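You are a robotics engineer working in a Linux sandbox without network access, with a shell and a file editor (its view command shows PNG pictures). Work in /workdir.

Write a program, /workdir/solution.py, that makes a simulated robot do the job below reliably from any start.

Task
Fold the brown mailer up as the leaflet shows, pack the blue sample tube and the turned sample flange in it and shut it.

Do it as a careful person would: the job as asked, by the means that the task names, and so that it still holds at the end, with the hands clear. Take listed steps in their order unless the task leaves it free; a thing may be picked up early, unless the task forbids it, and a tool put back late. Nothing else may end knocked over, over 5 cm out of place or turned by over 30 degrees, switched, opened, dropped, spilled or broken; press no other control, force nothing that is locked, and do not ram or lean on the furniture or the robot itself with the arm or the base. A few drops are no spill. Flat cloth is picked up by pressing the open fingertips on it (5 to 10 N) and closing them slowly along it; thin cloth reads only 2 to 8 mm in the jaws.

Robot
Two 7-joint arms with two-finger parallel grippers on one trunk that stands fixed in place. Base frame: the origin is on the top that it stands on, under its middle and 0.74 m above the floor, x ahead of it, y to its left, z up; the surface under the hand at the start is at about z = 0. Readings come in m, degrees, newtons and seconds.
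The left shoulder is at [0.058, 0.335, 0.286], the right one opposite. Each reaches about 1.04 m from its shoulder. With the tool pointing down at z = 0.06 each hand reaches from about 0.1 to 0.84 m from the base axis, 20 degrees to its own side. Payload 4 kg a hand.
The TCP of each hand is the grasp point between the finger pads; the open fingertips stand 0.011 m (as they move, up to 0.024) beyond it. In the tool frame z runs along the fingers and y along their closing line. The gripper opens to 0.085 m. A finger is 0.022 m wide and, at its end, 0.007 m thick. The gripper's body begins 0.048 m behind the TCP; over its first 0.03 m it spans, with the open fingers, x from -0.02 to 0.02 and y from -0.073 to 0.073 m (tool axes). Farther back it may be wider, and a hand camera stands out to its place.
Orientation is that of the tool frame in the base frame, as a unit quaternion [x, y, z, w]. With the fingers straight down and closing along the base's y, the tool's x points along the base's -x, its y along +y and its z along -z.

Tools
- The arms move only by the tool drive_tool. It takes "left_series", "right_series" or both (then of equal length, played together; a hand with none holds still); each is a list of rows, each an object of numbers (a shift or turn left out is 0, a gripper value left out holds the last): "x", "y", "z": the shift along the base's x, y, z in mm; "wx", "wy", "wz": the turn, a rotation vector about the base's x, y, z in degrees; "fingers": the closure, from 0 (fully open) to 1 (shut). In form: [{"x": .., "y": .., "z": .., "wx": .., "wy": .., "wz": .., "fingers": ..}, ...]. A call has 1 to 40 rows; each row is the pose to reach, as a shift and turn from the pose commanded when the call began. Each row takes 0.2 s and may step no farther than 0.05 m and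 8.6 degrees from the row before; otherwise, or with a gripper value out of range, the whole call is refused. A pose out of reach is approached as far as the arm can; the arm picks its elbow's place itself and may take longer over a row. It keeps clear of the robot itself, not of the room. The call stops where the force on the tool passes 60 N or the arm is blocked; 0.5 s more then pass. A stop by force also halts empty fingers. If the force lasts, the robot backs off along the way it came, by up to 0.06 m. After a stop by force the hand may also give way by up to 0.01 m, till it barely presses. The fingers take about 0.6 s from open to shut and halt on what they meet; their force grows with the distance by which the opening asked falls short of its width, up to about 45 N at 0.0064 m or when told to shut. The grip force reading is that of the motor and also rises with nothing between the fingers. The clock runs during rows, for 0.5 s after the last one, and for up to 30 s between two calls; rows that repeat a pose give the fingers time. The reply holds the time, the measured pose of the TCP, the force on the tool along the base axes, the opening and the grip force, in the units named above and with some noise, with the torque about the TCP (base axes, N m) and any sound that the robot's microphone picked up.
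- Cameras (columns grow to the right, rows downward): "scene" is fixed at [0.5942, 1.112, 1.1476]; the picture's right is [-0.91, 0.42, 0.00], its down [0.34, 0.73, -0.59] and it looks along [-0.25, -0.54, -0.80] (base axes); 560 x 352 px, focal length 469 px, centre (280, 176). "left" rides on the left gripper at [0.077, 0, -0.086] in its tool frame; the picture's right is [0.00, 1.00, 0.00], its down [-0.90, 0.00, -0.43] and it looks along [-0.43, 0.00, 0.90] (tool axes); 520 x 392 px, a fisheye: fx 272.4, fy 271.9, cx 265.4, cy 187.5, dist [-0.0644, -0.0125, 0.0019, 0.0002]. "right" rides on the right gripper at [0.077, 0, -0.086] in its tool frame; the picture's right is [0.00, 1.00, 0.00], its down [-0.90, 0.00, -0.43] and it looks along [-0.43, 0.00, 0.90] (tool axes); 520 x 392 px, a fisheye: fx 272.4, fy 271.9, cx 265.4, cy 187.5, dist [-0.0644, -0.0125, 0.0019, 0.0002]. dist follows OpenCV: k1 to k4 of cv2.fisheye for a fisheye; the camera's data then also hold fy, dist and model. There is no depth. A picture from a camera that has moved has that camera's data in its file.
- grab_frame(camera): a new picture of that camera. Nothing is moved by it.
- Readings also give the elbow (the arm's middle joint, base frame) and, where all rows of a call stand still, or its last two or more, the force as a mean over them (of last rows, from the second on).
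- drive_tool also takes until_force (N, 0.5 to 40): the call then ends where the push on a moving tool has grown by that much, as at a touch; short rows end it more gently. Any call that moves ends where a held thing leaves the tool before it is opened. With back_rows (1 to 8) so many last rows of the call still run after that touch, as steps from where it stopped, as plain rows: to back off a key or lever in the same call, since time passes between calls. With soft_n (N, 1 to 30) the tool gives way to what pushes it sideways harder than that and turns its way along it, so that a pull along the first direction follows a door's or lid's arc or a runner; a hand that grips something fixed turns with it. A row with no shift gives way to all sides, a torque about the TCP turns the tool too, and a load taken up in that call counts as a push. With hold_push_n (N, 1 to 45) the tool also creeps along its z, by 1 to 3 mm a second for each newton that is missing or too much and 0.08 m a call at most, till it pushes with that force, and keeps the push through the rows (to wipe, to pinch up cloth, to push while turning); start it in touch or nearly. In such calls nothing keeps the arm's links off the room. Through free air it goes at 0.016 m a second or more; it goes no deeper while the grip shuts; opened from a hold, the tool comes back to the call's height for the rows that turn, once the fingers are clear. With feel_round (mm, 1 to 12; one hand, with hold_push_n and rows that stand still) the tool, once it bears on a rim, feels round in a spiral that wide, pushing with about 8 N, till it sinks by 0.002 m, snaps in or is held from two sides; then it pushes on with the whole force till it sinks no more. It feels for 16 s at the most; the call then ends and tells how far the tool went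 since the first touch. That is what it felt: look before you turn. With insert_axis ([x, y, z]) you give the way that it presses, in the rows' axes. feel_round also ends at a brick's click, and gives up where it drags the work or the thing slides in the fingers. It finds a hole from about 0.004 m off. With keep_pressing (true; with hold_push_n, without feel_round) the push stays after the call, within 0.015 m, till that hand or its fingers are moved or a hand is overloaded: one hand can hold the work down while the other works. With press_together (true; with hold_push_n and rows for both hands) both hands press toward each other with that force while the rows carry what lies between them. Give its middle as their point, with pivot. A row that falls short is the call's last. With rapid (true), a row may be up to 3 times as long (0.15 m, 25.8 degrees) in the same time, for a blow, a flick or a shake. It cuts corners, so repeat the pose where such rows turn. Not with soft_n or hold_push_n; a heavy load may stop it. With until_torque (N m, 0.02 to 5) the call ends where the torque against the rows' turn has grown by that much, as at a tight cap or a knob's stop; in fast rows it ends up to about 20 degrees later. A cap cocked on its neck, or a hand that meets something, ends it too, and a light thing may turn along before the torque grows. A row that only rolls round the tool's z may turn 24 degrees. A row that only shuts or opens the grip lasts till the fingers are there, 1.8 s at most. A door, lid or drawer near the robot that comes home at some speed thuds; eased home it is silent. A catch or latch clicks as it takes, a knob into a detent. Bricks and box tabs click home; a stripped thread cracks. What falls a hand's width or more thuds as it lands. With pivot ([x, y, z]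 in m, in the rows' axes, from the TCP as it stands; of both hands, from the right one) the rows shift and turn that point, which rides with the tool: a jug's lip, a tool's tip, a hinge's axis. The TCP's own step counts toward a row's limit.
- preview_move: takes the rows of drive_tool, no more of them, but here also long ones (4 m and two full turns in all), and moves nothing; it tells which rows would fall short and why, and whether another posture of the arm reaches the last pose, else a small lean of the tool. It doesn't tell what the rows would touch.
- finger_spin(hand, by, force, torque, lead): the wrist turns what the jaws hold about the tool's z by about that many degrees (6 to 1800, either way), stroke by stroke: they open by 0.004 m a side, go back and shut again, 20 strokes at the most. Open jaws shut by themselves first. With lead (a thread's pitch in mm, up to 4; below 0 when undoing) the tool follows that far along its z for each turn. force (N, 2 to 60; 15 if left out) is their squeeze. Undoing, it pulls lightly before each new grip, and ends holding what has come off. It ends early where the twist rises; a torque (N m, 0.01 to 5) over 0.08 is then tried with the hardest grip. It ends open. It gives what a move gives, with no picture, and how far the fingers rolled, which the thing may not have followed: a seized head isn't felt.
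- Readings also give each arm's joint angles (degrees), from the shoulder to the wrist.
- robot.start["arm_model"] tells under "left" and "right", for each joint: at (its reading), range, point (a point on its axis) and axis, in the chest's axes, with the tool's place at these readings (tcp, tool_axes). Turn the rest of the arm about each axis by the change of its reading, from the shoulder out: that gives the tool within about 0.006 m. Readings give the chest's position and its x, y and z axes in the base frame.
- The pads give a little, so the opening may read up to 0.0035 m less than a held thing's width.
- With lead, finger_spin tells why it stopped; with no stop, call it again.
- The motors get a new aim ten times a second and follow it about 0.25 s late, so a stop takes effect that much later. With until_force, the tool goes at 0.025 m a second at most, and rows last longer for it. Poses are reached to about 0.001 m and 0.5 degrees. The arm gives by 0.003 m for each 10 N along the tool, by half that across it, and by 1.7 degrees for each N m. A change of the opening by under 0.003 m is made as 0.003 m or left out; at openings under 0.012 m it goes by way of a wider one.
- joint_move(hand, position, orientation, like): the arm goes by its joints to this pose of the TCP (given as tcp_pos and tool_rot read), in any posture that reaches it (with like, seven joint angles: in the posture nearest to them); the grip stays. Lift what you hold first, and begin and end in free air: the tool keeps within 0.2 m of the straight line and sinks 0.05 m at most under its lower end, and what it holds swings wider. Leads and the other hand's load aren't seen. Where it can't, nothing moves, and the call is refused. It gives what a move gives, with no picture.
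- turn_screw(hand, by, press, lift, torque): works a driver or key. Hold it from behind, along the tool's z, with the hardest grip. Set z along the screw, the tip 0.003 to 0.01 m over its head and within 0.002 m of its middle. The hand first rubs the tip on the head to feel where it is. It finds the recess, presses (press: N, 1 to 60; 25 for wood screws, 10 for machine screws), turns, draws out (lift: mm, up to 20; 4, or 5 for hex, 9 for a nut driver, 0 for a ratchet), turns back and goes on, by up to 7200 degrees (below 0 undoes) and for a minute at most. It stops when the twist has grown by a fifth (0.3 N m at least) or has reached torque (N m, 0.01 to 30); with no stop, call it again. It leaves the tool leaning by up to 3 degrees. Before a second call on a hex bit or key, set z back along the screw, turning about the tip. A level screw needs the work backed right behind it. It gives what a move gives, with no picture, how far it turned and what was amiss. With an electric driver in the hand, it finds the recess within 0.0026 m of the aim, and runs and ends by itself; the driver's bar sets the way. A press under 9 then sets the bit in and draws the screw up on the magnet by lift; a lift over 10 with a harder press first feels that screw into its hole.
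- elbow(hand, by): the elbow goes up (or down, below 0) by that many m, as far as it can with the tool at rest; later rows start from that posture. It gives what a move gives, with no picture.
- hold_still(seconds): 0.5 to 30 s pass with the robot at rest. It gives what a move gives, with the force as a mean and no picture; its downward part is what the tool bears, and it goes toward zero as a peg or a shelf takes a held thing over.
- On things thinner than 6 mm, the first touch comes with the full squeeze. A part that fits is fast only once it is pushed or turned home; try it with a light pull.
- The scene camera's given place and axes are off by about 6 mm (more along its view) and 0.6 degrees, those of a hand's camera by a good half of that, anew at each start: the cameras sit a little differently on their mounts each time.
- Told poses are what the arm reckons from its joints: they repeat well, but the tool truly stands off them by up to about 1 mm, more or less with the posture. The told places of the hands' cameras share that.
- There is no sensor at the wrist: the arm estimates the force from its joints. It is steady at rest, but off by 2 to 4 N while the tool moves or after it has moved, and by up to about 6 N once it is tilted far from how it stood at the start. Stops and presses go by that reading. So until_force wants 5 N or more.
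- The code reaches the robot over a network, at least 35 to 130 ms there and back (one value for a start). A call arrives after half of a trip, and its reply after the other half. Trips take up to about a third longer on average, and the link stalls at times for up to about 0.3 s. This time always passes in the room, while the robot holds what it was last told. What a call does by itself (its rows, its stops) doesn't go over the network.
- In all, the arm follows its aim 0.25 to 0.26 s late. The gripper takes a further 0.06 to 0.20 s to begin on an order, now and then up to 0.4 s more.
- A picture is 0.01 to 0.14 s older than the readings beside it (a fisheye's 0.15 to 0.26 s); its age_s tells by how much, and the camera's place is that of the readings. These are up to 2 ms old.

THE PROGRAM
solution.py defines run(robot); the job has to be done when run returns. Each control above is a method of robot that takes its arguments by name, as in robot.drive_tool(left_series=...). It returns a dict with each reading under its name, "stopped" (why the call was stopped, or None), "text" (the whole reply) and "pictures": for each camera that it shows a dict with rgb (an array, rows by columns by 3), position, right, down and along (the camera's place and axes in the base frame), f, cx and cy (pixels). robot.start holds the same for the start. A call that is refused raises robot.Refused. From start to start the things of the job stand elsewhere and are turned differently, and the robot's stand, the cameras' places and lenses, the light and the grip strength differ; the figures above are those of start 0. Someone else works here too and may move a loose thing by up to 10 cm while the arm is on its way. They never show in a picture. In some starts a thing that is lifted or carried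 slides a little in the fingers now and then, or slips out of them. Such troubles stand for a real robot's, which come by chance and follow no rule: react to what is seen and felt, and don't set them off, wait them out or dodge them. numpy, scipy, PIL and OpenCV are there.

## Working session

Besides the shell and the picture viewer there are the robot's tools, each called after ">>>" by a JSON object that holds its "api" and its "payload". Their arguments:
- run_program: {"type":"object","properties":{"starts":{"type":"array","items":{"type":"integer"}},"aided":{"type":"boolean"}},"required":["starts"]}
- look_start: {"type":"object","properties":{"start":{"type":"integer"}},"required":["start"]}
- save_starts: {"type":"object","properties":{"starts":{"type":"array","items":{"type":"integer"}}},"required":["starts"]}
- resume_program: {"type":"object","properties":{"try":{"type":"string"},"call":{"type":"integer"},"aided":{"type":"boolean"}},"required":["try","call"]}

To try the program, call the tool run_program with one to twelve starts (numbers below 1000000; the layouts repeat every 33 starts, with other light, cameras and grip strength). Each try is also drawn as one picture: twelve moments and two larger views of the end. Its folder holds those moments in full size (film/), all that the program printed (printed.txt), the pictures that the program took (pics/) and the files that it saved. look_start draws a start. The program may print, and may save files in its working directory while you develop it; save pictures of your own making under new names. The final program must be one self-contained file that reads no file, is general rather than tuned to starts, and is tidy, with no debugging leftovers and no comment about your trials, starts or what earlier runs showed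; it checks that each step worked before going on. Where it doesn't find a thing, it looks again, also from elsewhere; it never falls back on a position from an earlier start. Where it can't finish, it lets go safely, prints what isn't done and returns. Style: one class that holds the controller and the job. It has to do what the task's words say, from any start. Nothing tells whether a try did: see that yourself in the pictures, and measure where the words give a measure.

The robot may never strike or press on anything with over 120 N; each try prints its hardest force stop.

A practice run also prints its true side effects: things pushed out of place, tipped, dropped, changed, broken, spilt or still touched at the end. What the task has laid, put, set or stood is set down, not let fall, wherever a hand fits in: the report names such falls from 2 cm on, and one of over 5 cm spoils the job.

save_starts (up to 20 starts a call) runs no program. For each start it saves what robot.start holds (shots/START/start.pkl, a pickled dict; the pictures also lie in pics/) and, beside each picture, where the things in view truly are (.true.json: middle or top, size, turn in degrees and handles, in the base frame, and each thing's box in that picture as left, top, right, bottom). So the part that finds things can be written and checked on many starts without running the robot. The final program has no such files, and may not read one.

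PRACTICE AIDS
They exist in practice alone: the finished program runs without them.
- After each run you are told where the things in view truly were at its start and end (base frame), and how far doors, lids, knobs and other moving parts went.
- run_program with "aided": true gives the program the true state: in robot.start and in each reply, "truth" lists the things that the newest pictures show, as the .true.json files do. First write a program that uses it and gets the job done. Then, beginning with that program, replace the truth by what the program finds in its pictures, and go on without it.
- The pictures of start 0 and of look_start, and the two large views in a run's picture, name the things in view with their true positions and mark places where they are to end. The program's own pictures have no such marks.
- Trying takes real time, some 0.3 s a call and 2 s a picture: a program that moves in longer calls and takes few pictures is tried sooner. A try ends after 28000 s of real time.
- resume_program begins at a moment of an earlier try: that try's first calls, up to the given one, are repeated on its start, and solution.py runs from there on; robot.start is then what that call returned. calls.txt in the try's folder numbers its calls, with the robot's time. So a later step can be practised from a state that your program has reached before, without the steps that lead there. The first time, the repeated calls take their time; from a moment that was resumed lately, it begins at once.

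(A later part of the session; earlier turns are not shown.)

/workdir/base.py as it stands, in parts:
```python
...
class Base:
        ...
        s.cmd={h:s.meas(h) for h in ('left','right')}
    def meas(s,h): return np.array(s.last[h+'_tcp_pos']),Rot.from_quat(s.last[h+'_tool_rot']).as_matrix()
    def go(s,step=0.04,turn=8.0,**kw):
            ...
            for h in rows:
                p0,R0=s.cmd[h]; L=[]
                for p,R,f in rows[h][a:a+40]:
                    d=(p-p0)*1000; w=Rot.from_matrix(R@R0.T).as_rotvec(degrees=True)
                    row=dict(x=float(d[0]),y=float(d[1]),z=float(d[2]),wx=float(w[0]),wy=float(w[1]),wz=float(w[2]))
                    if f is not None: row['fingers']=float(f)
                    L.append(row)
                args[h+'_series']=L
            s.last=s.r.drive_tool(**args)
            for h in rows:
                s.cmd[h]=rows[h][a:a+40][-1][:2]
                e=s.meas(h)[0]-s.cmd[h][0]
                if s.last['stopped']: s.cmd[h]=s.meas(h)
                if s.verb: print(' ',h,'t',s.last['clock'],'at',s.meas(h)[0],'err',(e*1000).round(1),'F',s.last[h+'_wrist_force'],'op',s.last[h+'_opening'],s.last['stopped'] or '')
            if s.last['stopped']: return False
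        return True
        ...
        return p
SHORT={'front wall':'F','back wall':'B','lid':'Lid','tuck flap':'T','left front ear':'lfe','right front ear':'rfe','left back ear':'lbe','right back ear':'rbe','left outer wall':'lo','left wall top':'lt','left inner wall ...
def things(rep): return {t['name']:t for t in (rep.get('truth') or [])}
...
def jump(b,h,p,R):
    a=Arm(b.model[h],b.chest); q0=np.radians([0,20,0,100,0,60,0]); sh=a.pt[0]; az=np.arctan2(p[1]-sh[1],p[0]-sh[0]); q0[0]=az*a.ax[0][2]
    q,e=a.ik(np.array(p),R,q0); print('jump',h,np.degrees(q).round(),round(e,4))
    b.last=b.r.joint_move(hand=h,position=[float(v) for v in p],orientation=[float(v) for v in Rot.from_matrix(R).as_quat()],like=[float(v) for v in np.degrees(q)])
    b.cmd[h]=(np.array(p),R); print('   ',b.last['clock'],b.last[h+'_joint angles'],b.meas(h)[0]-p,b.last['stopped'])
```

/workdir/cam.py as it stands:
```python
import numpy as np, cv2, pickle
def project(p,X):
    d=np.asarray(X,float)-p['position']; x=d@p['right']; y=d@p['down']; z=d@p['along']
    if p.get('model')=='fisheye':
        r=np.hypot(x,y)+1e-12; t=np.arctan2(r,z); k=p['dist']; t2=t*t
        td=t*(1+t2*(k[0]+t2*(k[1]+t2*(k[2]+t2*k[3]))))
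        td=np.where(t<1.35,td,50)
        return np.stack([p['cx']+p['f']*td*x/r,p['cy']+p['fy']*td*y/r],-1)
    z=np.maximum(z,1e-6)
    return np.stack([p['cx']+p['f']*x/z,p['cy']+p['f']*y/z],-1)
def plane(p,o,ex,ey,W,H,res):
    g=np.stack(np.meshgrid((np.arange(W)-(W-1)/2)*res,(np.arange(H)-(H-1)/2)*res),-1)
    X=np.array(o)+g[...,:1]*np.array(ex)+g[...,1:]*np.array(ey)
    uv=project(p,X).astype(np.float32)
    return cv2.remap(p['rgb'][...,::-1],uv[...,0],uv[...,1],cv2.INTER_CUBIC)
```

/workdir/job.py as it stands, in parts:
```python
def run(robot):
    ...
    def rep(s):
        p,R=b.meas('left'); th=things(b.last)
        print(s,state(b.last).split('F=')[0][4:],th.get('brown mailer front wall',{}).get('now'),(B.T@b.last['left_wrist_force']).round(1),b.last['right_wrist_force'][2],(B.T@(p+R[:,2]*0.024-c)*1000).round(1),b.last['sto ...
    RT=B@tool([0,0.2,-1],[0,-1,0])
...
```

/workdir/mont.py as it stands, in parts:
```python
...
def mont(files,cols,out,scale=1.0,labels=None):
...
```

View /workdir/v/a.png

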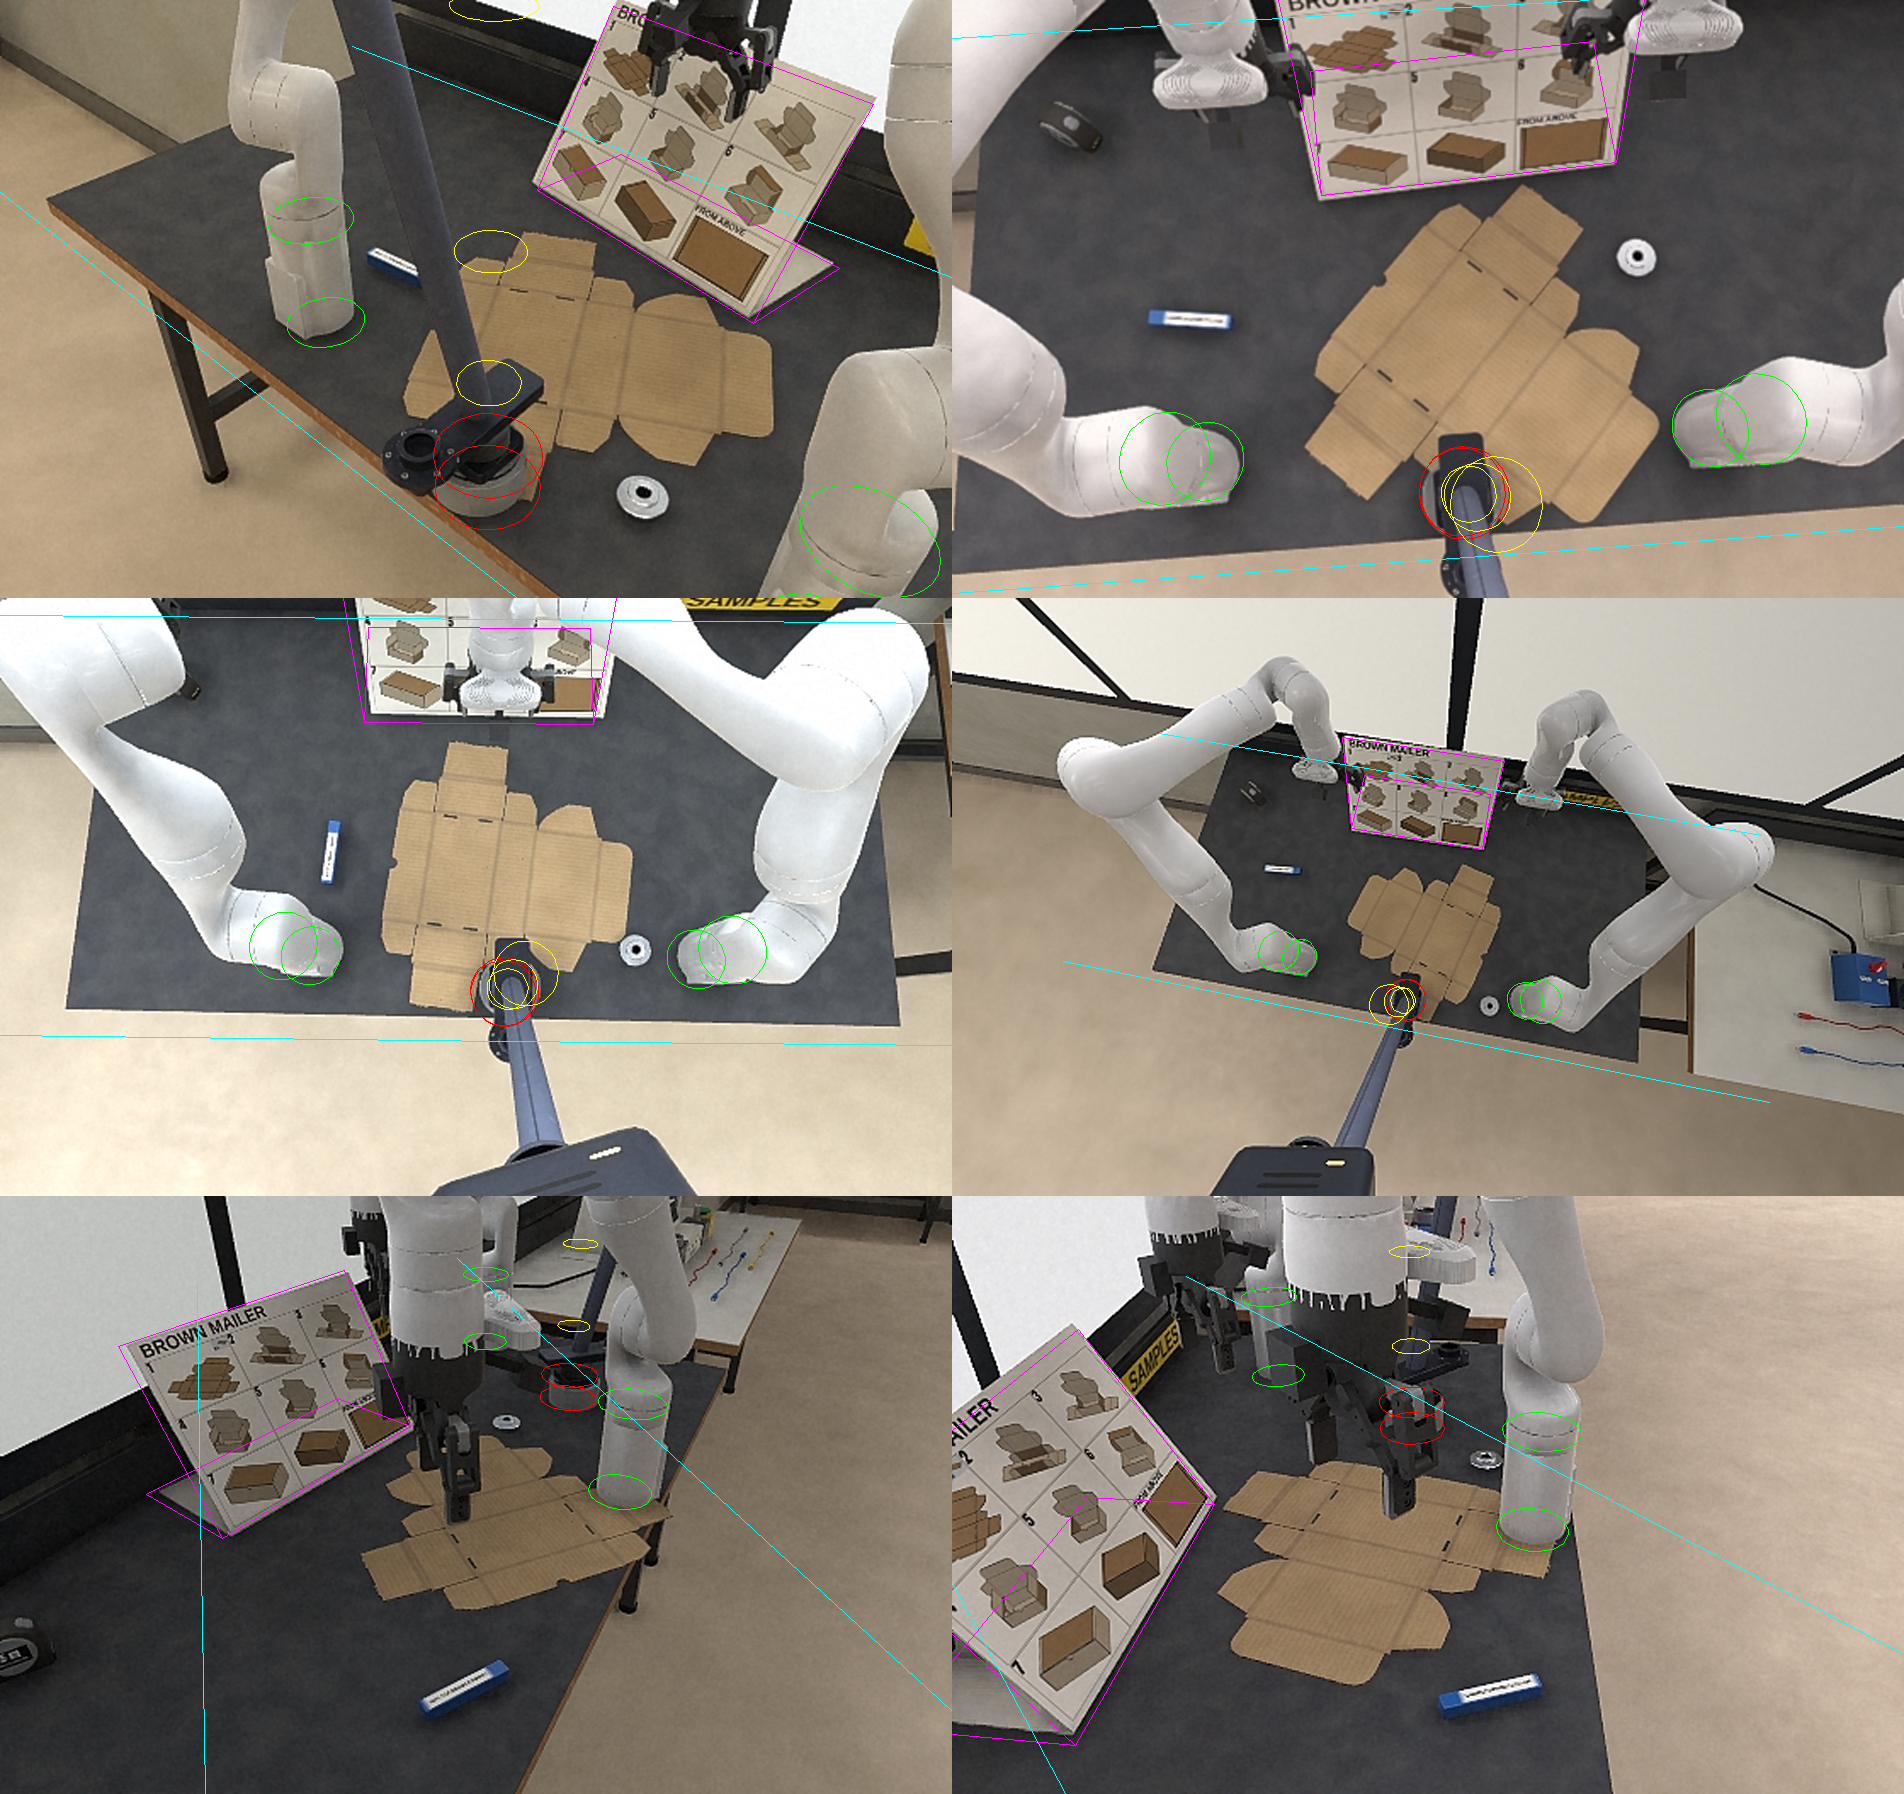

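```bash
cd /workdir; mkdir -p src; cat > src/a_head.py <<'E'
"""Fold a roll-end mailer from its flat blank, pack a tube and a flange in it and shut it.

World lengths are in metres. Everything about the mailer is in millimetres in its own frame:
the origin is on the table under the middle of its floor, x runs along the front wall and
y points to the lid. Angles are in degrees unless they are joint angles.
"""
from collections import namedtuple

import cv2
import numpy as np
from scipy import ndimage, optimize, sparse
from scipy.sparse.csgraph import dijkstra
from scipy.spatial import cKDTree
from scipy.spatial.transform import Rotation

HANDS = ("left", "right")
OTHER = {"left": "right", "right": "left"}
UP = np.array([0.0, 0.0, 1.0])
OPEN = 85.0  # widest gap of the fingers, mm
CARD = 3.0  # thickness of the card, mm

# A fingertip pose in the mailer's frame. pace is in mm per row, then is what follows on arrival.
Key = namedtuple("Key", "tip rot gap pace then", defaults=(0.0, 20.0, None))
# One two-handed fold: the working hand's keys, the mailer's shapes on the way, where the
# other hand may hold it and how hard.
Fold = namedtuple("Fold", "name keys shapes holds force")


class Failed(Exception):
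    """A step did not work."""


def mirrored(points):
    return [(-x, y) for x, y in reversed(points)]


def blank_panels():
    """name: (parent, point on the crease, crease axis, outline on the flat blank)."""
    notch = [(10 * np.cos(a), -121.5 + 10 * np.sin(a)) for a in np.linspace(np.pi, 0, 5)]
    tuck = [(86, 236.4), (86, 273), (84, 281), (80, 287), (74, 291), (66, 293)]
    panels = {
        "floor": (None, (0, 0), (1, 0), [(-103.2, -59), (103.2, -59), (103.2, 59), (-103.2, 59)]),
        "front": ("floor", (0, -59), (-1, 0),
                  [(-100, -59), (-100, -121.5)] + notch + [(100, -121.5), (100, -59)]),
        "back": ("floor", (0, 59), (1, 0), [(-100, 59), (100, 59), (100, 122), (-100, 122)]),
        "lid": ("back", (0, 122), (1, 0), [(-92, 122), (92, 122), (92, 236.4), (-92, 236.4)]),
        "tuck": ("lid", (0, 236.4), (1, 0), tuck + mirrored(tuck)),
    }
    ear = [(100, 61), (150, 61), (152, 64), (152, 103), (127, 117), (100, 119)]
    inner = [(173.1, -55.5), (235, -53), (235, 53), (173.1, 55.5)]
    wing = [(92, 123), (100, 124.5), (110, 129), (120, 137), (130, 149), (143, 170), (143, 210), (92, 229)]
    for side, mark in ((1, "+"), (-1, "-")):
        for name, parent, crease, outline in (
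                ("front ear", "front", 100, [(x, -y) for x, y in reversed(ear)]),
                ("back ear", "back", 100, ear),
                ("outer", "floor", 103.2, [(103.2, -59), (166.3, -59), (166.3, 59), (103.2, 59)]),
                ("top", "outer" + mark, 166.3, [(166.3, -56), (173.1, -56), (173.1, 56), (166.3, 56)]),
                ("inner", "top" + mark, 173.1, inner),
                ("wing", "lid", 92, wing)):
            panels[name + mark] = (parent, (side * crease, 0), (0, -side),
                                   outline if side > 0 else mirrored(outline))
    return {name: (parent, np.array([*point, CARD / 2]), np.array([*axis, 0.0]), np.array(outline, float))
            for name, (parent, point, axis, outline) in panels.items()}


PANELS = blank_panels()


def unit(vector):
    vector = np.asarray(vector, float)
    return vector / np.linalg.norm(vector, axis=-1, keepdims=True)


def turn(axis, degrees):
    return Rotation.from_rotvec(np.asarray(axis, float) * np.radians(degrees)).as_matrix()


def spin(angle, first=0, second=1):
    """Rotation matrices that turn one coordinate axis toward another by angles in radians."""
    angle = np.asarray(angle, float)
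    rot = np.zeros(angle.shape + (3, 3)) + np.eye(3)
    rot[..., first, first] = rot[..., second, second] = np.cos(angle)
    rot[..., second, first] = np.sin(angle)
    rot[..., first, second] = -np.sin(angle)
    return rot


def wrap(angle):
    return (angle + np.pi) % (2 * np.pi) - np.pi


def heading(degrees):
    return np.array([np.cos(np.radians(degrees)), np.sin(np.radians(degrees))])


def attitude(camera, lean=(0, 0)):
    """Tool axes with the fingers down, the camera to one side and the wrist leaning toward x and y."""
    along = -unit([*np.tan(np.radians(lean)), 1.0])
    side = np.array([*camera, 0.0])
    side = unit(side - along * (side @ along))
    return np.column_stack([side, np.cross(along, side), along])


def tip_reach(gap):
    """How far the fingertips stand beyond the TCP at a gap, both in mm."""
    return np.sqrt(57.5 ** 2 - (np.asarray(gap) / 2 - 5.7) ** 2) - 33.0


def panel_frames(shape):
    """Rotation and shift that take each panel from the flat blank to a shape (crease angles by name)."""
    frames = {None: (np.eye(3), np.zeros(3))}
    for name, (parent, point, axis, _) in PANELS.items():
        rot, shift = frames[parent]
        bend = turn(axis, shape.get(name, 0.0))
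        frames[name] = (rot @ bend, shift + rot @ (point - bend @ point))
    return frames


def rim_points(outline, spacing):
    """Evenly spaced points round an outline, and its outward normals there."""
    points, normals = [], []
    for start, end in zip(outline, np.roll(outline, -1, axis=0)):
        count = max(1, round(np.linalg.norm(end - start) / spacing))
        points.append(start + np.outer((np.arange(count) + 0.5) / count, end - start))
        normals.append(np.tile(unit([end[1] - start[1], start[0] - end[0]]), (count, 1)))
    return np.vstack(points), np.vstack(normals)


def card_points(shape, spacing, filled=True):
    """Points on the mailer in a shape, in its own frame, in metres."""
    frames, cloud = panel_frames(shape), []
    for name, (_, _, _, outline) in PANELS.items():
        flat = np.vstack([outline, rim_points(outline, spacing)[0]])
        if filled:
            low, high = outline.min(0), outline.max(0)
            grid = np.mgrid[low[0]:high[0]:spacing, low[1]:high[1]:spacing].reshape(2, -1).T
            contour = outline.astype(np.float32)
            flat = np.vstack([flat] + [p for p in grid if cv2.pointPolygonTest(contour, tuple(p), False) > 0])
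        rot, shift = frames[name]
        cloud.append(np.column_stack([flat, np.full(len(flat), CARD / 2)]) @ rot.T + shift)
    cloud = np.vstack(cloud)
    return cloud[np.unique(np.round(cloud / (0.6 * spacing)), axis=0, return_index=True)[1]] / 1000


def hand_balls(gap):
    """Spheres that cover a hand: centres in the tool frame and radii, in metres."""
    tip = float(tip_reach(gap))
    balls = [(0, side * y, z, r) for side in (1, -1) for y, z, r in (
        (gap / 2 + 4, tip - 10, 11), (gap / 2 + 7, tip - 29, 14), (gap / 2 + 14, tip - 49, 19),
        (42 + gap / 8, -62, 21))]
    balls += [(0, 0, -80, 36), (0, 0, -115, 42), (0, 0, -160, 44), (0, 0, -210, 45), (0, 0, -260, 46),
              (0, 0, -309, 56), (76, 0, -102, 27), (52, 24, -176, 28), (52, -24, -176, 28)]
    balls = np.array(balls) / 1000
    return balls[:, :3], balls[:, 3]


def placed(pose, points):
    """Points of a thing's own frame in the world, for one pose (x, y, yaw) or many."""
    pose = np.asarray(pose, float)
    return points @ np.swapaxes(spin(pose[..., 2]), -1, -2) + (pose * [1, 1, 0])[..., None, :]


def local(pose, points):
    """World points in the frame of a thing at a pose (x, y, yaw)."""
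    return (points - np.array([pose[0], pose[1], 0.0])) @ spin(pose[2])


def tool_pose(pose, key):
    """TCP position and tool axes in the world for a key, with the mailer at one pose or many."""
    tcp = (np.asarray(key.tip, float) - key.rot[:, 2] * tip_reach(key.gap)) / 1000
    return placed(pose, tcp[None])[..., 0, :], spin(np.asarray(pose)[..., 2]) @ key.rot


def ball_gap(first, first_radii, second, second_radii):
    """Least distance between two sets of spheres."""
    square = ((first ** 2).sum(-1)[..., :, None] + (second ** 2).sum(-1)[..., None, :]
              - 2 * first @ np.swapaxes(second, -1, -2))
    return (np.sqrt(np.maximum(square, 0)) - first_radii[:, None] - second_radii).min((-1, -2))


E
cat > src/b_arm.py <<'E'
class MailerJob:
    """The controller of the two arms and the job that they do."""

    def __init__(self, robot):
        self.robot = robot
        self.reading = robot.start
        self.random = np.random.default_rng(0)
        self.aim = {hand: self.measured(hand) for hand in HANDS}
        self.gap = {hand: OPEN for hand in HANDS}
        self.shoulder, self.links = {}, {}
        for hand in HANDS:
            model = robot.start["arm_model"][hand]
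            points = np.array(model["point"] + [model["tcp"]]) + robot.start["chest position"]
            self.shoulder[hand] = np.array([points[0, 0], points[0, 1], points[1, 2]])
            self.links[hand] = np.linalg.norm(np.diff(points[1::2], axis=0), axis=1)
        self.table = None  # pose of the table top
        self.leaflet = None  # pose of the leaflet's stand
        self.clutter = []  # (x, y, radius) of small things that must stay as they are
        self.items = {}  # poses of the things to pack that still lie on the table
        self.pose = None  # pose of the mailer
        self.shape = {}  # its crease angles
        self.sounds = []

    # ---- Arm model: the elbow stays above the line from shoulder to wrist.

    def measured(self, hand):
        return (np.array(self.reading[hand + "_tcp_pos"], float),
                Rotation.from_quat(self.reading[hand + "_tool_rot"]).as_matrix())

    def joints(self, hand, position, rot):
        """Six joint angles that reach tool poses, and the slack left to reach and joint limits."""
        upper, fore, tool = self.links[hand]
        wrist = position - tool * rot[..., 2] - self.shoulder[hand]
        distance = np.linalg.norm(wrist, axis=-1)
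        pan = np.arctan2(wrist[..., 1], wrist[..., 0])
        bend = np.arccos(np.clip((distance ** 2 - upper ** 2 - fore ** 2) / (2 * upper * fore), -1, 1))
        lift = (np.arccos(wrist[..., 2] / distance)
                - np.arctan2(fore * np.sin(bend), upper + fore * np.cos(bend)))
        rest = np.swapaxes(spin(pan) @ spin(lift + bend, 2, 0), -1, -2) @ (rot * [-1, -1, 1])
        angles = np.stack([pan, lift, bend, np.arctan2(rest[..., 1, 2], rest[..., 0, 2]),
                           np.arccos(np.clip(rest[..., 2, 2], -1, 1)),
                           np.arctan2(rest[..., 2, 1], -rest[..., 2, 0])], axis=-1)
        return angles, np.minimum(self.joint_slack(angles), np.minimum(distance - 0.25, 0.722 - distance))

    @staticmethod
    def joint_slack(angles):
        low, high = np.radians([[-165, -40, 10, -140, 14, -170], [165, 100, 146, 140, 113, 170]])
        return (np.minimum(angles - low, high - angles) * [0.3, 0.3, 1.0, 0.3, 0.3, 0.2]).min(-1)

    def forward(self, hand, angles):
        """TCP position, tool axes and elbow for six joint angles."""
        upper, fore, tool = self.links[hand]
        pan, lift, bend, twist, flex, roll = np.moveaxis(angles, -1, 0)
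        elbow = self.shoulder[hand] + upper * (spin(pan) @ spin(lift, 2, 0))[..., 2]
        forearm = spin(pan) @ spin(lift + bend, 2, 0)
        rot = forearm @ spin(twist) @ spin(flex, 2, 0) @ spin(roll) * [-1, -1, 1]
        return elbow + fore * forearm[..., 2] + tool * rot[..., 2], rot, elbow

    def arm_balls(self, hand, position, rot, elbow, gap):
        """Spheres that cover the hand, the forearm and the upper arm."""
        centres, radii = hand_balls(gap)
        wrist = position - self.links[hand][2] * rot[..., 2]
        limbs = [wrist + (elbow - wrist) * share for share in (0.25, 0.5, 0.75, 1.0)]
        limbs += [elbow + (self.shoulder[hand] - elbow) * share for share in (0.2, 0.4, 0.6)]
        return (np.concatenate([position[..., None, :] + centres @ np.swapaxes(rot, -1, -2),
                                np.stack(limbs, axis=-2)], axis=-2),
                np.r_[radii, 0.05, 0.05, 0.055, 0.07, 0.055, 0.055, 0.055])

    def present_balls(self, hand):
        return self.arm_balls(hand, *self.measured(hand), np.array(self.reading[hand + "_elbow"]), self.gap[hand])

    # ---- Room model

    def room_distance(self, points):
        """Distance of points from the leaflet, the window behind the table and small things."""
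        along, depth, height = np.moveaxis(local(self.leaflet, points), -1, 0)
        profile = np.maximum(np.maximum(0.453 * height - 0.891 * (depth + 0.0965), height - 0.265),
                             0.976 * (depth - 0.0965) + 0.216 * height)
        beyond = np.abs(along) - 0.21
        distance = (np.hypot(np.maximum(profile, 0), np.maximum(beyond, 0))
                    + np.minimum(np.maximum(profile, beyond), 0))
        distance = np.minimum(distance, 0.39 - local(self.table, points)[..., 0])
        for x, y, radius in self.clutter:
            distance = np.minimum(distance, self.post_distance(points, x, y, 0.075) - radius)
        return distance

    @staticmethod
    def post_distance(points, x, y, height):
        return np.sqrt((points[..., 0] - x) ** 2 + (points[..., 1] - y) ** 2
                       + np.maximum(points[..., 2] - height, 0) ** 2)

    def trunk_distance(self, points):
        """Distance of points from the camera mast and the columns of the arms."""
        distance = np.minimum(self.post_distance(points, -0.015, 0, 1.0) - 0.04,
                              self.post_distance(points, 0.015, 0, 0.08) - 0.07)
        for x, y, z in self.shoulder.values():
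            distance = np.minimum(distance, self.post_distance(points, x, y, z) - 0.06)
        return distance

    def item_distance(self, points):
        """Distance of points from the things to pack."""
        distance = np.ones(points.shape[:-1])
        for name, pose in self.items.items():
            half, radius = {"tube": (0.048, 0.013), "flange": (0.0, 0.027)}[name]
            x, y, z = np.moveaxis(local(pose, points), -1, 0)
            distance = np.minimum(distance, np.sqrt(np.maximum(np.abs(x) - half, 0) ** 2 + y ** 2
                                                    + np.maximum(z - 0.01, 0) ** 2) - radius)
        return distance

    def table_margin(self, points):
        """How far points lie inside the table's edges."""
        return ([0.4, 0.7] - np.abs(local(self.table, points)[..., :2])).min(-1)

    def arm_clearance(self, balls, radii):
        """Clearance of an arm's spheres from the room and the trunk."""
        return np.minimum((self.room_distance(balls) - radii).min(-1),
                          (self.trunk_distance(balls[..., :-3, :]) - radii[:-3]).min(-1))

    def reach(self, hand, position, rot, gap):
        """Joint angles, slack and spheres of an arm at tool poses."""
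        angles, slack = self.joints(hand, position, rot)
        balls, radii = self.arm_balls(hand, position, rot, self.forward(hand, angles)[2], gap)
        return angles, np.minimum(slack, self.arm_clearance(balls, radii) - 0.01), balls, radii

    # ---- Motion

    def call(self, control, **arguments):
        try:
            self.reading = getattr(self.robot, control)(**arguments)
        except self.robot.Refused as refusal:
            raise Failed(f"the robot refused a move ({refusal})") from refusal
        self.sounds += [line for line in self.reading["text"].splitlines() if "click" in line.lower()]
        return self.reading

    def drive(self, ways, **options):
        """Lead hands through lists of (position, axes, gap, metres per row); False if stopped short."""
        rows = {hand: [] for hand in ways}
        last = dict(self.aim)
        gaps = dict(self.gap)
        for goals in zip(*ways.values()):
            turns = [Rotation.from_matrix(goal[1] @ last[hand][1].T).as_rotvec()
                     for hand, goal in zip(ways, goals)]
            count = max(max(np.linalg.norm(goal[0] - last[hand][0]) / goal[3], np.linalg.norm(rotvec) / 0.145)
                        for hand, goal, rotvec in zip(ways, goals, turns))
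            count = max(1, int(np.ceil(count - 1e-6)))
            for hand, (position, rot, gap, _), rotvec in zip(ways, goals, turns):
                start, start_rot = last[hand]
                for share in np.arange(1, count + 1) / count:
                    rows[hand].append((start + (position - start) * share,
                                       Rotation.from_rotvec(rotvec * share).as_matrix() @ start_rot,
                                       gaps[hand] + (gap - gaps[hand]) * share))
                last[hand], gaps[hand] = (position, rot), gap
        while any(rows.values()):
            size = min(self.chunk_size(hand, rows[hand]) for hand in rows)
            chunk = {hand: rows[hand][:size] for hand in rows}
            rows = {hand: rows[hand][size:] for hand in rows}
            self.call("drive_tool", **options,
                      **{hand + "_series": [self.row(hand, *goal) for goal in chunk[hand]] for hand in chunk})
            for hand, goals in chunk.items():
                self.aim[hand], self.gap[hand] = goals[-1][:2], goals[-1][2]
                if self.reading["stopped"]:
                    self.aim[hand], self.gap[hand] = self.measured(hand), self.opening(hand)
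            if self.reading["stopped"]:
                return False
        return True

    def chunk_size(self, hand, rows):
        """How many rows fit in one call; their turn from its start must stay short of a half turn."""
        for index, (_, rot, _) in enumerate(rows[:40]):
            if np.trace(rot @ self.aim[hand][1].T) < -0.9:
                return index
        return 40

    def row(self, hand, position, rot, gap):
        shift = (position - self.aim[hand][0]) * 1000
        rotvec = Rotation.from_matrix(rot @ self.aim[hand][1].T).as_rotvec(degrees=True)
        values = [*shift, *rotvec, np.clip(1 - gap / OPEN, 0, 1)]
        return dict(zip(("x", "y", "z", "wx", "wy", "wz", "fingers"), map(float, values)))

    def opening(self, hand):
        return self.reading[hand + "_opening"] * 1000

    def force(self, hand):
        return np.array(self.reading[hand + "_wrist_force"], float)

    def move(self, hand, position=None, rot=None, gap=None, pace=0.04, **options):
        goal = (self.aim[hand][0] if position is None else position, self.aim[hand][1] if rot is None else rot,
                self.gap[hand] if gap is None else gap, pace)
        return self.drive({hand: [goal]}, **options)

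    def settle(self, hand):
        """In free air: take up any difference between where the hand is and where it was sent."""
        position, rot = self.aim[hand]
        for _ in range(3):
            found, found_rot = self.measured(hand)
            if np.linalg.norm(found - position) < 0.002 and np.trace(found_rot @ rot.T) > 2.9995:
                return
            self.aim[hand] = (found, found_rot)
            self.move(hand, position, rot)
        self.aim[hand] = self.measured(hand)
        raise Failed(f"the {hand} hand does not get where it is sent")

    def free_space(self, hand, gap, load=0.0):
        """A function that gives the clearance of an arm at joint angles from everything around it."""
        card = cKDTree(placed(self.pose, card_points(self.shape, 12))) if self.pose is not None else None
        other = self.present_balls(OTHER[hand])

        def clearance(angles):
            position, rot, elbow = self.forward(hand, angles)
            balls, radii = self.arm_balls(hand, position, rot, elbow, gap)
            radii = radii + load * (np.arange(len(radii)) % 4 == 0) * (np.arange(len(radii)) < 8)
            near = np.minimum(self.item_distance(balls), balls[..., 2])
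            if card is not None:
                near = np.minimum(near, card.query(balls, distance_upper_bound=0.15)[0])
            return np.minimum.reduce([(near - radii).min(-1), self.arm_clearance(balls, radii) - 0.005,
                                      ball_gap(balls, radii, *other) - 0.015,
                                      self.joint_slack(angles) + 0.02])
        return clearance

    def route(self, hand, goal, clearance):
        """A list of joint angles that leads to a goal with room to spare, or None."""
        start = self.joints(hand, *self.aim[hand])[0]
        roll = np.radians(self.reading[hand + "_joint angles"][6]) * (1 if hand == "left" else -1)
        start[5] = roll + wrap(start[5] - roll)
        ends = np.array([start, goal])
        allowed = np.minimum(clearance(ends) - 0.002, 0.02)
        weight = np.array([0.6, 0.6, 0.5, 0.3, 0.35, 0.1])

        def passable(first, second):
            count = 2 + int(np.abs((second - first) * weight).sum() / 0.012)
            angles = np.linspace(first, second, count)
            away = np.abs((angles[:, None] - ends) * weight).sum(-1)
            return (clearance(angles) >= np.minimum((allowed + 0.1 * away).min(-1), 0.02)).all()

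        def duration(path):
            return (np.abs(np.diff(path, axis=0)) * [1.3, 1.3, 1.3, 1, 1, 1]).max(-1).sum()

        def raised(angles, height):
            position, rot, _ = self.forward(hand, angles)
            lifted = self.joints(hand, position + height * UP, rot)[0]
            return angles + wrap(lifted - angles)

        paths = [np.array([start, raised(start, a), raised(goal, b), goal])
                 for a in (0, 0.05, 0.12, 0.2, 0.3) for b in (0, 0.05, 0.12, 0.2, 0.3)]
        for attempt in range(12):
            for path in sorted(paths, key=duration):
                if all(passable(a, b) for a, b in zip(path, path[1:])):
                    return path
            paths = []
            for _ in range(40):
                first, last = raised(start, self.random.uniform(0, 0.25)), raised(goal, self.random.uniform(0, 0.25))
                via = (first + last) / 2 + self.random.normal(size=6) * [0.4, 0.25, 0.3, 0.3, 0.3, 0.6]
                vias = [via] if attempt % 2 else [np.r_[via[:5], first[5]], np.r_[via[:5], last[5]]]
                paths.append(np.array([start, first, *vias, last, goal]))
        return None

    def travel(self, hand, position, rot, gap=None, load=0.0):
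        """Bring a hand through free air to a pose, moving the other one aside if it is free and in the way."""
        gap = self.gap[hand] if gap is None else gap
        goal = self.joints(hand, position, rot)[0]
        path = self.route(hand, goal, self.free_space(hand, max(gap, self.gap[hand]), load))
        if path is None:
            raise Failed(f"no free way for the {hand} hand")
        way, last = [], self.aim[hand]
        angles = np.vstack([np.linspace(a, b, 2 + int(np.abs(b - a).max() / 0.01))[1:]
                            for a, b in zip(path, path[1:])])
        poses = list(zip(*self.forward(hand, angles)[:2]))
        for this, following in zip(poses, poses[1:]):
            if np.linalg.norm(following[0] - last[0]) > 0.045 or np.trace(following[1] @ last[1].T) < 2.98:
                way.append((*this, gap, 0.049))
                last = this
        if not self.drive({hand: way + [(position, rot, gap, 0.049)]}):
            raise Failed(f"the {hand} hand met something on its way")
        self.settle(hand)

    def rest_pose(self, hand):
        """A pose high up on the hand's own side, clear of the work."""
        side = 1 if hand == "left" else -1
        position = self.shoulder[hand] * [1, 1, 0] + [*(0.36 * heading(55 * side)), 0.3]
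        return position, attitude(heading(55 * side))

    def park(self, hand):
        position, rot = self.rest_pose(hand)
        if np.linalg.norm(self.aim[hand][0] - position) > 0.01:
            roll = np.clip(self.joints(hand, *self.aim[hand])[0][5], -2.0, 2.0)
            self.travel(hand, position, spin(-roll) @ rot)

E
cat > src/c_fold.py <<'E'
    # ---- The folds

    @staticmethod
    def against(point, normal, rot, length=0.0):
        """Where the shut fingertips stand when they just touch a plane through a point from the normal's side."""
        depth = 11 * abs(normal @ rot[:, 0]) + 8 * abs(normal @ rot[:, 1]) + length * max(normal @ rot[:, 2], 0)
        return point + normal * depth

    def over_bend(self, sign, x, rot, angles):
        """Keys that push the front (-1) or back (+1) wall over by its outer face."""
        keys = []
        for angle in angles:
            cos, sin = heading(angle)
            along, normal = np.array([0, sign * cos, sin]), np.array([0, sign * sin, -cos])
            touch = np.array([x, sign * 59, CARD / 2]) + 48 * along + CARD / 2 * normal
            keys.append(Key(touch - 11 * rot[:, 0] * np.sign(rot[1, 0] * -sign), rot, 0, 10))
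        return keys

    def front_fold(self, shape):
        """Rub the front wall's edge up with a fingertip, then bend the wall past upright till it sets."""
        x, upright = 24, attitude((0, -1))
        keys = [Key((x, -143, 30), upright), Key((x, -143, 0), upright, 0, 10, "touch"),
                Key((x, -122.5, 0), upright, 0, 4)]
        for angle, lean, press in ((10, 0, 10), (20, 0, 10), (30, 4, 9), (40, 10, 8), (48, 15, 6)):
            rot = attitude((0, -1), (0, -lean))
            edge = np.array([x, -59 - 62.5 * heading(angle)[0] + press, 62.5 * heading(angle)[1]])
            keys.append(Key(edge + 11 * rot[:, 0], rot, 0, 4))
        keys += self.over_bend(-1, x, rot, (90, 110, 131))
        keys[-1] = keys[-1]._replace(then="dwell")
        keys += self.over_bend(-1, x, rot, (100,)) + [Key((x, -100, 50), rot), Key((x, -110, 90), rot)]
        return Fold("front wall", keys, [{**shape, "front": a} for a in (0, 50, 90, 131, 78)],
                    self.holds([(0, 15), (-25, 15), (-25, 35), (15, 30)], 70), 32)

    def back_fold(self, shape):
        """Rub the lid's far edge up, plough under it to the back wall and bend that past upright."""
        x, upright = 0, attitude((0, 1))
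        keys = [Key((x, 315, 30), upright), Key((x, 315, 0), upright, 0, 10, "touch"),
                Key((x, 300, 0), upright, 0, 4)]
        for y, z, lean in ((288, 12, 0), (284, 35, 5), (272, 65, 15), (250, 90, 25)):
            rot = attitude((0, 1), (0, lean))
            keys.append(Key(np.array([x, y, z]) + 11 * rot[:, 0], rot, 0, 6))
        keys += [Key((x, 190, 85), rot, 0, 10), Key((x, 120, 60), rot, 0, 10)]
        keys += self.over_bend(1, x, rot, (90, 110, 131))
        keys[-1] = keys[-1]._replace(then="dwell")
        keys += self.over_bend(1, x, rot, (100,)) + [Key((x, 110, 50), rot), Key((x, 160, 70), rot)]
        return Fold("back wall", keys, [{**shape, "back": b, "lid": l} for b, l in ((0, 0), (35, 25), (78, 0))],
                    [Key((hx, -25, CARD), attitude((0, -1), (0, -lean)), 70) for hx in (0,) for lean in (0, 8)], 20)

    def ear_fold(self, shape, side, sign):
        """Swing an ear of the front (-1) or back (+1) wall round, past square, till it sets."""
        wall = "back" if sign > 0 else "front"
        name = f"{wall} ear{'+' if side > 0 else '-'}"
        cos, sin = heading(shape[wall])
        along, inward = np.array([0, sign * cos, sin]), np.array([0, -sign * sin, cos])
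        outward = np.array([side, 0.0, 0.0])
        rot = attitude((side, 0), (side * 15, -20) if sign > 0 else (side * 8, 0))
        root = np.array([side * 100, sign * 59, CARD / 2]) + 26 * along

        def key(angle, radius=40, off=0.0, pace=10):
            cos, sin = heading(angle)
            normal = sin * outward - cos * inward
            touch = root + radius * (cos * outward + sin * inward) + (CARD / 2 + off) * normal
            return Key(self.against(touch, normal, rot, 22), rot, 0, pace)

        keys = [key(0, 85, 8, 20), key(0, 46, 8, 20)]
        keys.insert(0, keys[0]._replace(tip=keys[0].tip + 50 * UP))
        keys += [key(30, 44), key(60), key(90), key(120), key(150)._replace(then="dwell"), key(110), key(70, 42)]
        keys.append(keys[-1]._replace(tip=keys[-1].tip + 60 * UP + 15 * outward, pace=20))
        return Fold(name, keys, [{**shape, name: a} for a in (0, 90, 150, 85)],
                    self.holds([(-side * 35, -5), (-side * 55, -5)], 45), 12)

    def side_fold(self, shape, side):
        """Raise a side wall, roll its inner half over the ears and pinch the two till the tabs click."""
        mark = "+" if side > 0 else "-"

        def key(x, z, gap, lean, pace, then=None):
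            """x and z are those of the pad's end on the finger that is nearer to the middle."""
            rot = attitude((0, -1), (side * lean, 0))
            cos, sin = heading(-lean)
            return Key((side * (x + gap / 2 * cos), -4, z + gap / 2 * sin), rot, gap, pace, then)

        keys = [key(256, 30, 0, 0, 20), key(256, 0, 0, 0, 10, "touch"), key(238, 0, 0, 0, 4),
                key(237, 12, 0, 0, 4), key(231, 30, 0, 8, 5), key(216, 48, 0, 15, 6), key(190, 56, 0, 20, 8),
                key(150, 52, 0, 20, 8), key(110, 50, 0, 20, 8), key(106, 72, 0, 15, 8), key(82, 74, 0, 8, 8),
                key(60, 68, 76, 0, 6), key(58, 50, 78, 0, 6), key(60, 46, 46, 0, 6), key(70, 36, 36, 0, 5),
                key(84, 30, 22, 0, 5), key(100, 28, 0, 0, 5, "pinch"), key(80, 28, 40, 0, 20), key(80, 85, 40, 0, 20)]
        shapes = [{**shape, "outer" + mark: o, "top" + mark: t, "inner" + mark: t}
                  for o, t in ((0, 0), (45, 15), (90, 20), (90, 45), (90, 70), (90, 90))]
        return Fold("side wall" + mark, keys, shapes, self.holds([(-side * 45, -5), (-side * 62, -5)], 45), 20)

    @staticmethod
    def holds(places, gap):
        """Ways to press both fingertips on the mailer's floor, upright ones first."""
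        return [Key((x, y, CARD), attitude(heading(camera), lean * heading(camera)), gap)
                for lean in (0, 15, -15, 28, -28) for x, y in places for camera in range(0, 360, 30)]

    def press(self, hand, force):
        """Lower a hand that hovers just over the card till it presses with about a force."""
        start = self.force(hand)[2]
        self.move(hand, self.aim[hand][0] - (0.008 + force * 0.0003) * UP, pace=0.005)
        for _ in range(3):
            missing = force - (self.force(hand)[2] - start)
            if abs(missing) < 2.5 + 0.1 * force:
                return
            self.move(hand, self.aim[hand][0] - min(missing * 0.00032, 0.005) * UP)
        raise Failed(f"the {hand} hand finds nothing to press on")

    def hover_key(self, key, height):
        """The key raised so that the lowest corner of the fingertips is at a height over it."""
        return key._replace(tip=np.asarray(key.tip) + (height + 11 * abs(key.rot[2, 0])) * UP)

    def take_hold(self, hand, key, force):
        self.travel(hand, *tool_pose(self.pose, self.hover_key(key, 70)), key.gap)
        self.move(hand, tool_pose(self.pose, self.hover_key(key, 8))[0])
        self.press(hand, force)

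    def let_go(self, hand):
        self.drive({hand: [(self.aim[hand][0] + height * UP, self.aim[hand][1], self.gap[hand], pace)
                           for height, pace in ((0.02, 0.01), (0.09, 0.04))]})

    def stroke(self, hand, keys):
        """Lead a hand through keys. After a touch, heights count from the table as it was felt."""
        way, lift = [], 0.0
        for index, key in enumerate(keys):
            position, rot = tool_pose(self.pose, key)
            way.append((position + (lift - 0.002 * (key.then == "touch")) * UP, rot, key.gap, key.pace / 1000))
            if key.then or index == len(keys) - 1:
                if not self.drive({hand: way}):
                    raise Failed(f"the {hand} hand was stopped in a fold")
                way = []
            if key.then == "touch":
                lift = self.measured(hand)[0][2] - position[2] - 0.0003
            elif key.then == "dwell":
                self.call("hold_still", seconds=4.0)
            elif key.then == "pinch":
                self.call("hold_still", seconds=1.0)

    def perform(self, fold, worker, hold):
        self.clear_for(OTHER[worker], hold)
        self.take_hold(OTHER[worker], hold, fold.force)
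        self.travel(worker, *tool_pose(self.pose, fold.keys[0]), fold.keys[0].gap)
        self.stroke(worker, fold.keys[1:])
        self.shape = fold.shapes[-1]
        self.let_go(OTHER[worker])

    def clear_for(self, hand, key):
        """Park the other hand if it is in the way of a key."""
        other = self.present_balls(OTHER[hand])
        for height in (0, 70):
            _, _, balls, radii = self.reach(hand, *tool_pose(self.pose, self.hover_key(key, height)), key.gap)
            if ball_gap(balls, radii, *other) < 0.05:
                self.park(OTHER[hand])
                return

    # ---- Where to do a fold

    def usable_holds(self, fold):
        """The holds that keep clear of the card and of the working hand, with their clearance."""
        cloud = np.vstack([card_points(shape, 8) for shape in fold.shapes])
        card = cKDTree(cloud[cloud[:, 2] > 0.012] if (cloud[:, 2] > 0.012).any() else cloud + UP)

        def balls(key):
            position, rot = tool_pose(np.zeros(3), key)
            centres, radii = hand_balls(key.gap)
            return position + centres @ rot.T, radii

        worker = np.array([balls(key)[0] for key in fold.keys])
        usable = []
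        for hold in fold.holds:
            centres, radii = balls(self.hover_key(hold, 0))
            room = min((card.query(centres + height * UP)[0] - radii).min() for height in (0, 0.03, 0.07))
            room = min(room + 0.008, ball_gap(worker, radii, centres, radii).min() - 0.008)
            if room > 0.01:
                usable.append((hold, room))
        return usable

    def card_slack(self, poses, shapes):
        """Clearance of the mailer in some shapes, at many poses. Flat card passes under the trunk."""
        cloud = np.vstack([card_points(shape, 40, filled=False) for shape in shapes])
        cloud = cloud[np.unique(np.round(cloud / 0.025), axis=0, return_index=True)[1]]
        floor = np.array([[x, y, 0] for x in (-0.1, 0.1) for y in (-0.06, 0.06)])
        slack = self.table_margin(placed(poses, floor)).min(-1) - 0.01
        for part in np.array_split(np.flatnonzero(slack > -0.03), 1 + len(poses) // 4000):
            points = placed(poses[part], cloud)
            slack[part] = np.minimum(slack[part], self.room_distance(points).min(-1))
            if (cloud[:, 2] > 0.004).any():
                slack[part] = np.minimum(slack[part], self.trunk_distance(points[:, cloud[:, 2] > 0.004]).min(-1))
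        return slack

    def fold_slack(self, fold, poses, enough=0.03):
        """For each pose of the mailer: the best slack for a fold, the working hand and the hold that give it."""
        holds = self.usable_holds(fold)
        base = self.card_slack(poses, fold.shapes)
        for key in fold.keys:
            if key.then == "touch":
                base = np.minimum(base, self.table_margin(tool_pose(poses, key)[0]) - 0.015)
        best = np.full(len(poses), -1.0)
        choice = np.zeros((len(poses), 2), int)
        for number, worker in enumerate(HANDS):
            live = np.flatnonzero(base > 0)
            slack, roll, trail = base[live], None, []
            for index, key in enumerate(fold.keys):
                angles, room, balls, radii = self.reach(worker, *tool_pose(poses[live], key), key.gap)
                if roll is not None:
                    room[np.abs(angles[:, 5] - roll) > np.pi] = -1
                if index % 3 == 1 or key.then:
                    trail.append(balls[:, 8:].astype(np.float32))
                keep = np.minimum(slack, room) > 0
                live, slack, roll = live[keep], np.minimum(slack, room)[keep], angles[keep, 5]
                trail = [part[keep] for part in trail]
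            for index, (hold, clear) in enumerate(holds):
                todo = np.flatnonzero(np.minimum(np.minimum(slack, clear), enough) > best[live] + 0.002)
                room = np.minimum(slack[todo], clear)
                for height in (70, 0):
                    _, more, balls, radii = self.reach(
                        OTHER[worker], *tool_pose(poses[live[todo]], self.hover_key(hold, height)), hold.gap)
                    keep = np.minimum(room, more) > np.maximum(best[live[todo]], 0)
                    todo, room, balls = todo[keep], np.minimum(room, more)[keep], balls[keep].astype(np.float32)
                for part in trail:
                    room = np.minimum(room, ball_gap(part[todo], radii[8:], balls[:, 8:], radii[8:]) - 0.008)
                better = room > best[live[todo]]
                best[live[todo[better]]] = room[better]
                choice[live[todo[better]]] = number, index
        return best, [(HANDS[number], holds[index][0]) if slack > 0 else None
                      for slack, (number, index) in zip(best, choice)]

E
cat > tbl.py <<'E'
# quick table pose per layout from the start pictures (dev only)
from cam import *; from lay import truth, poly; from mont import mont
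import json
out={}; ims=[]
for i in range(33):
    s=pickle.load(open(f'shots/{i}/start.pkl','rb'))
    im=plane(s['pictures']['scene'],[0.35,0.1,0],[0,-1,0],[-1,0,0],400,240,0.005)
    for c in ('left','right'):
        j=plane(s['pictures'][c],[0.35,0.1,0],[0,-1,0],[-1,0,0],400,240,0.005); m=(im.sum(2)==0); im[m]=j[m]
    ims.append(cv2.convertScaleAbs(im,alpha=1.3))
mont(ims,5,'v/a.png',0.95,list(range(33)))
E
python3 tbl.py
```

```text
(no output)
```

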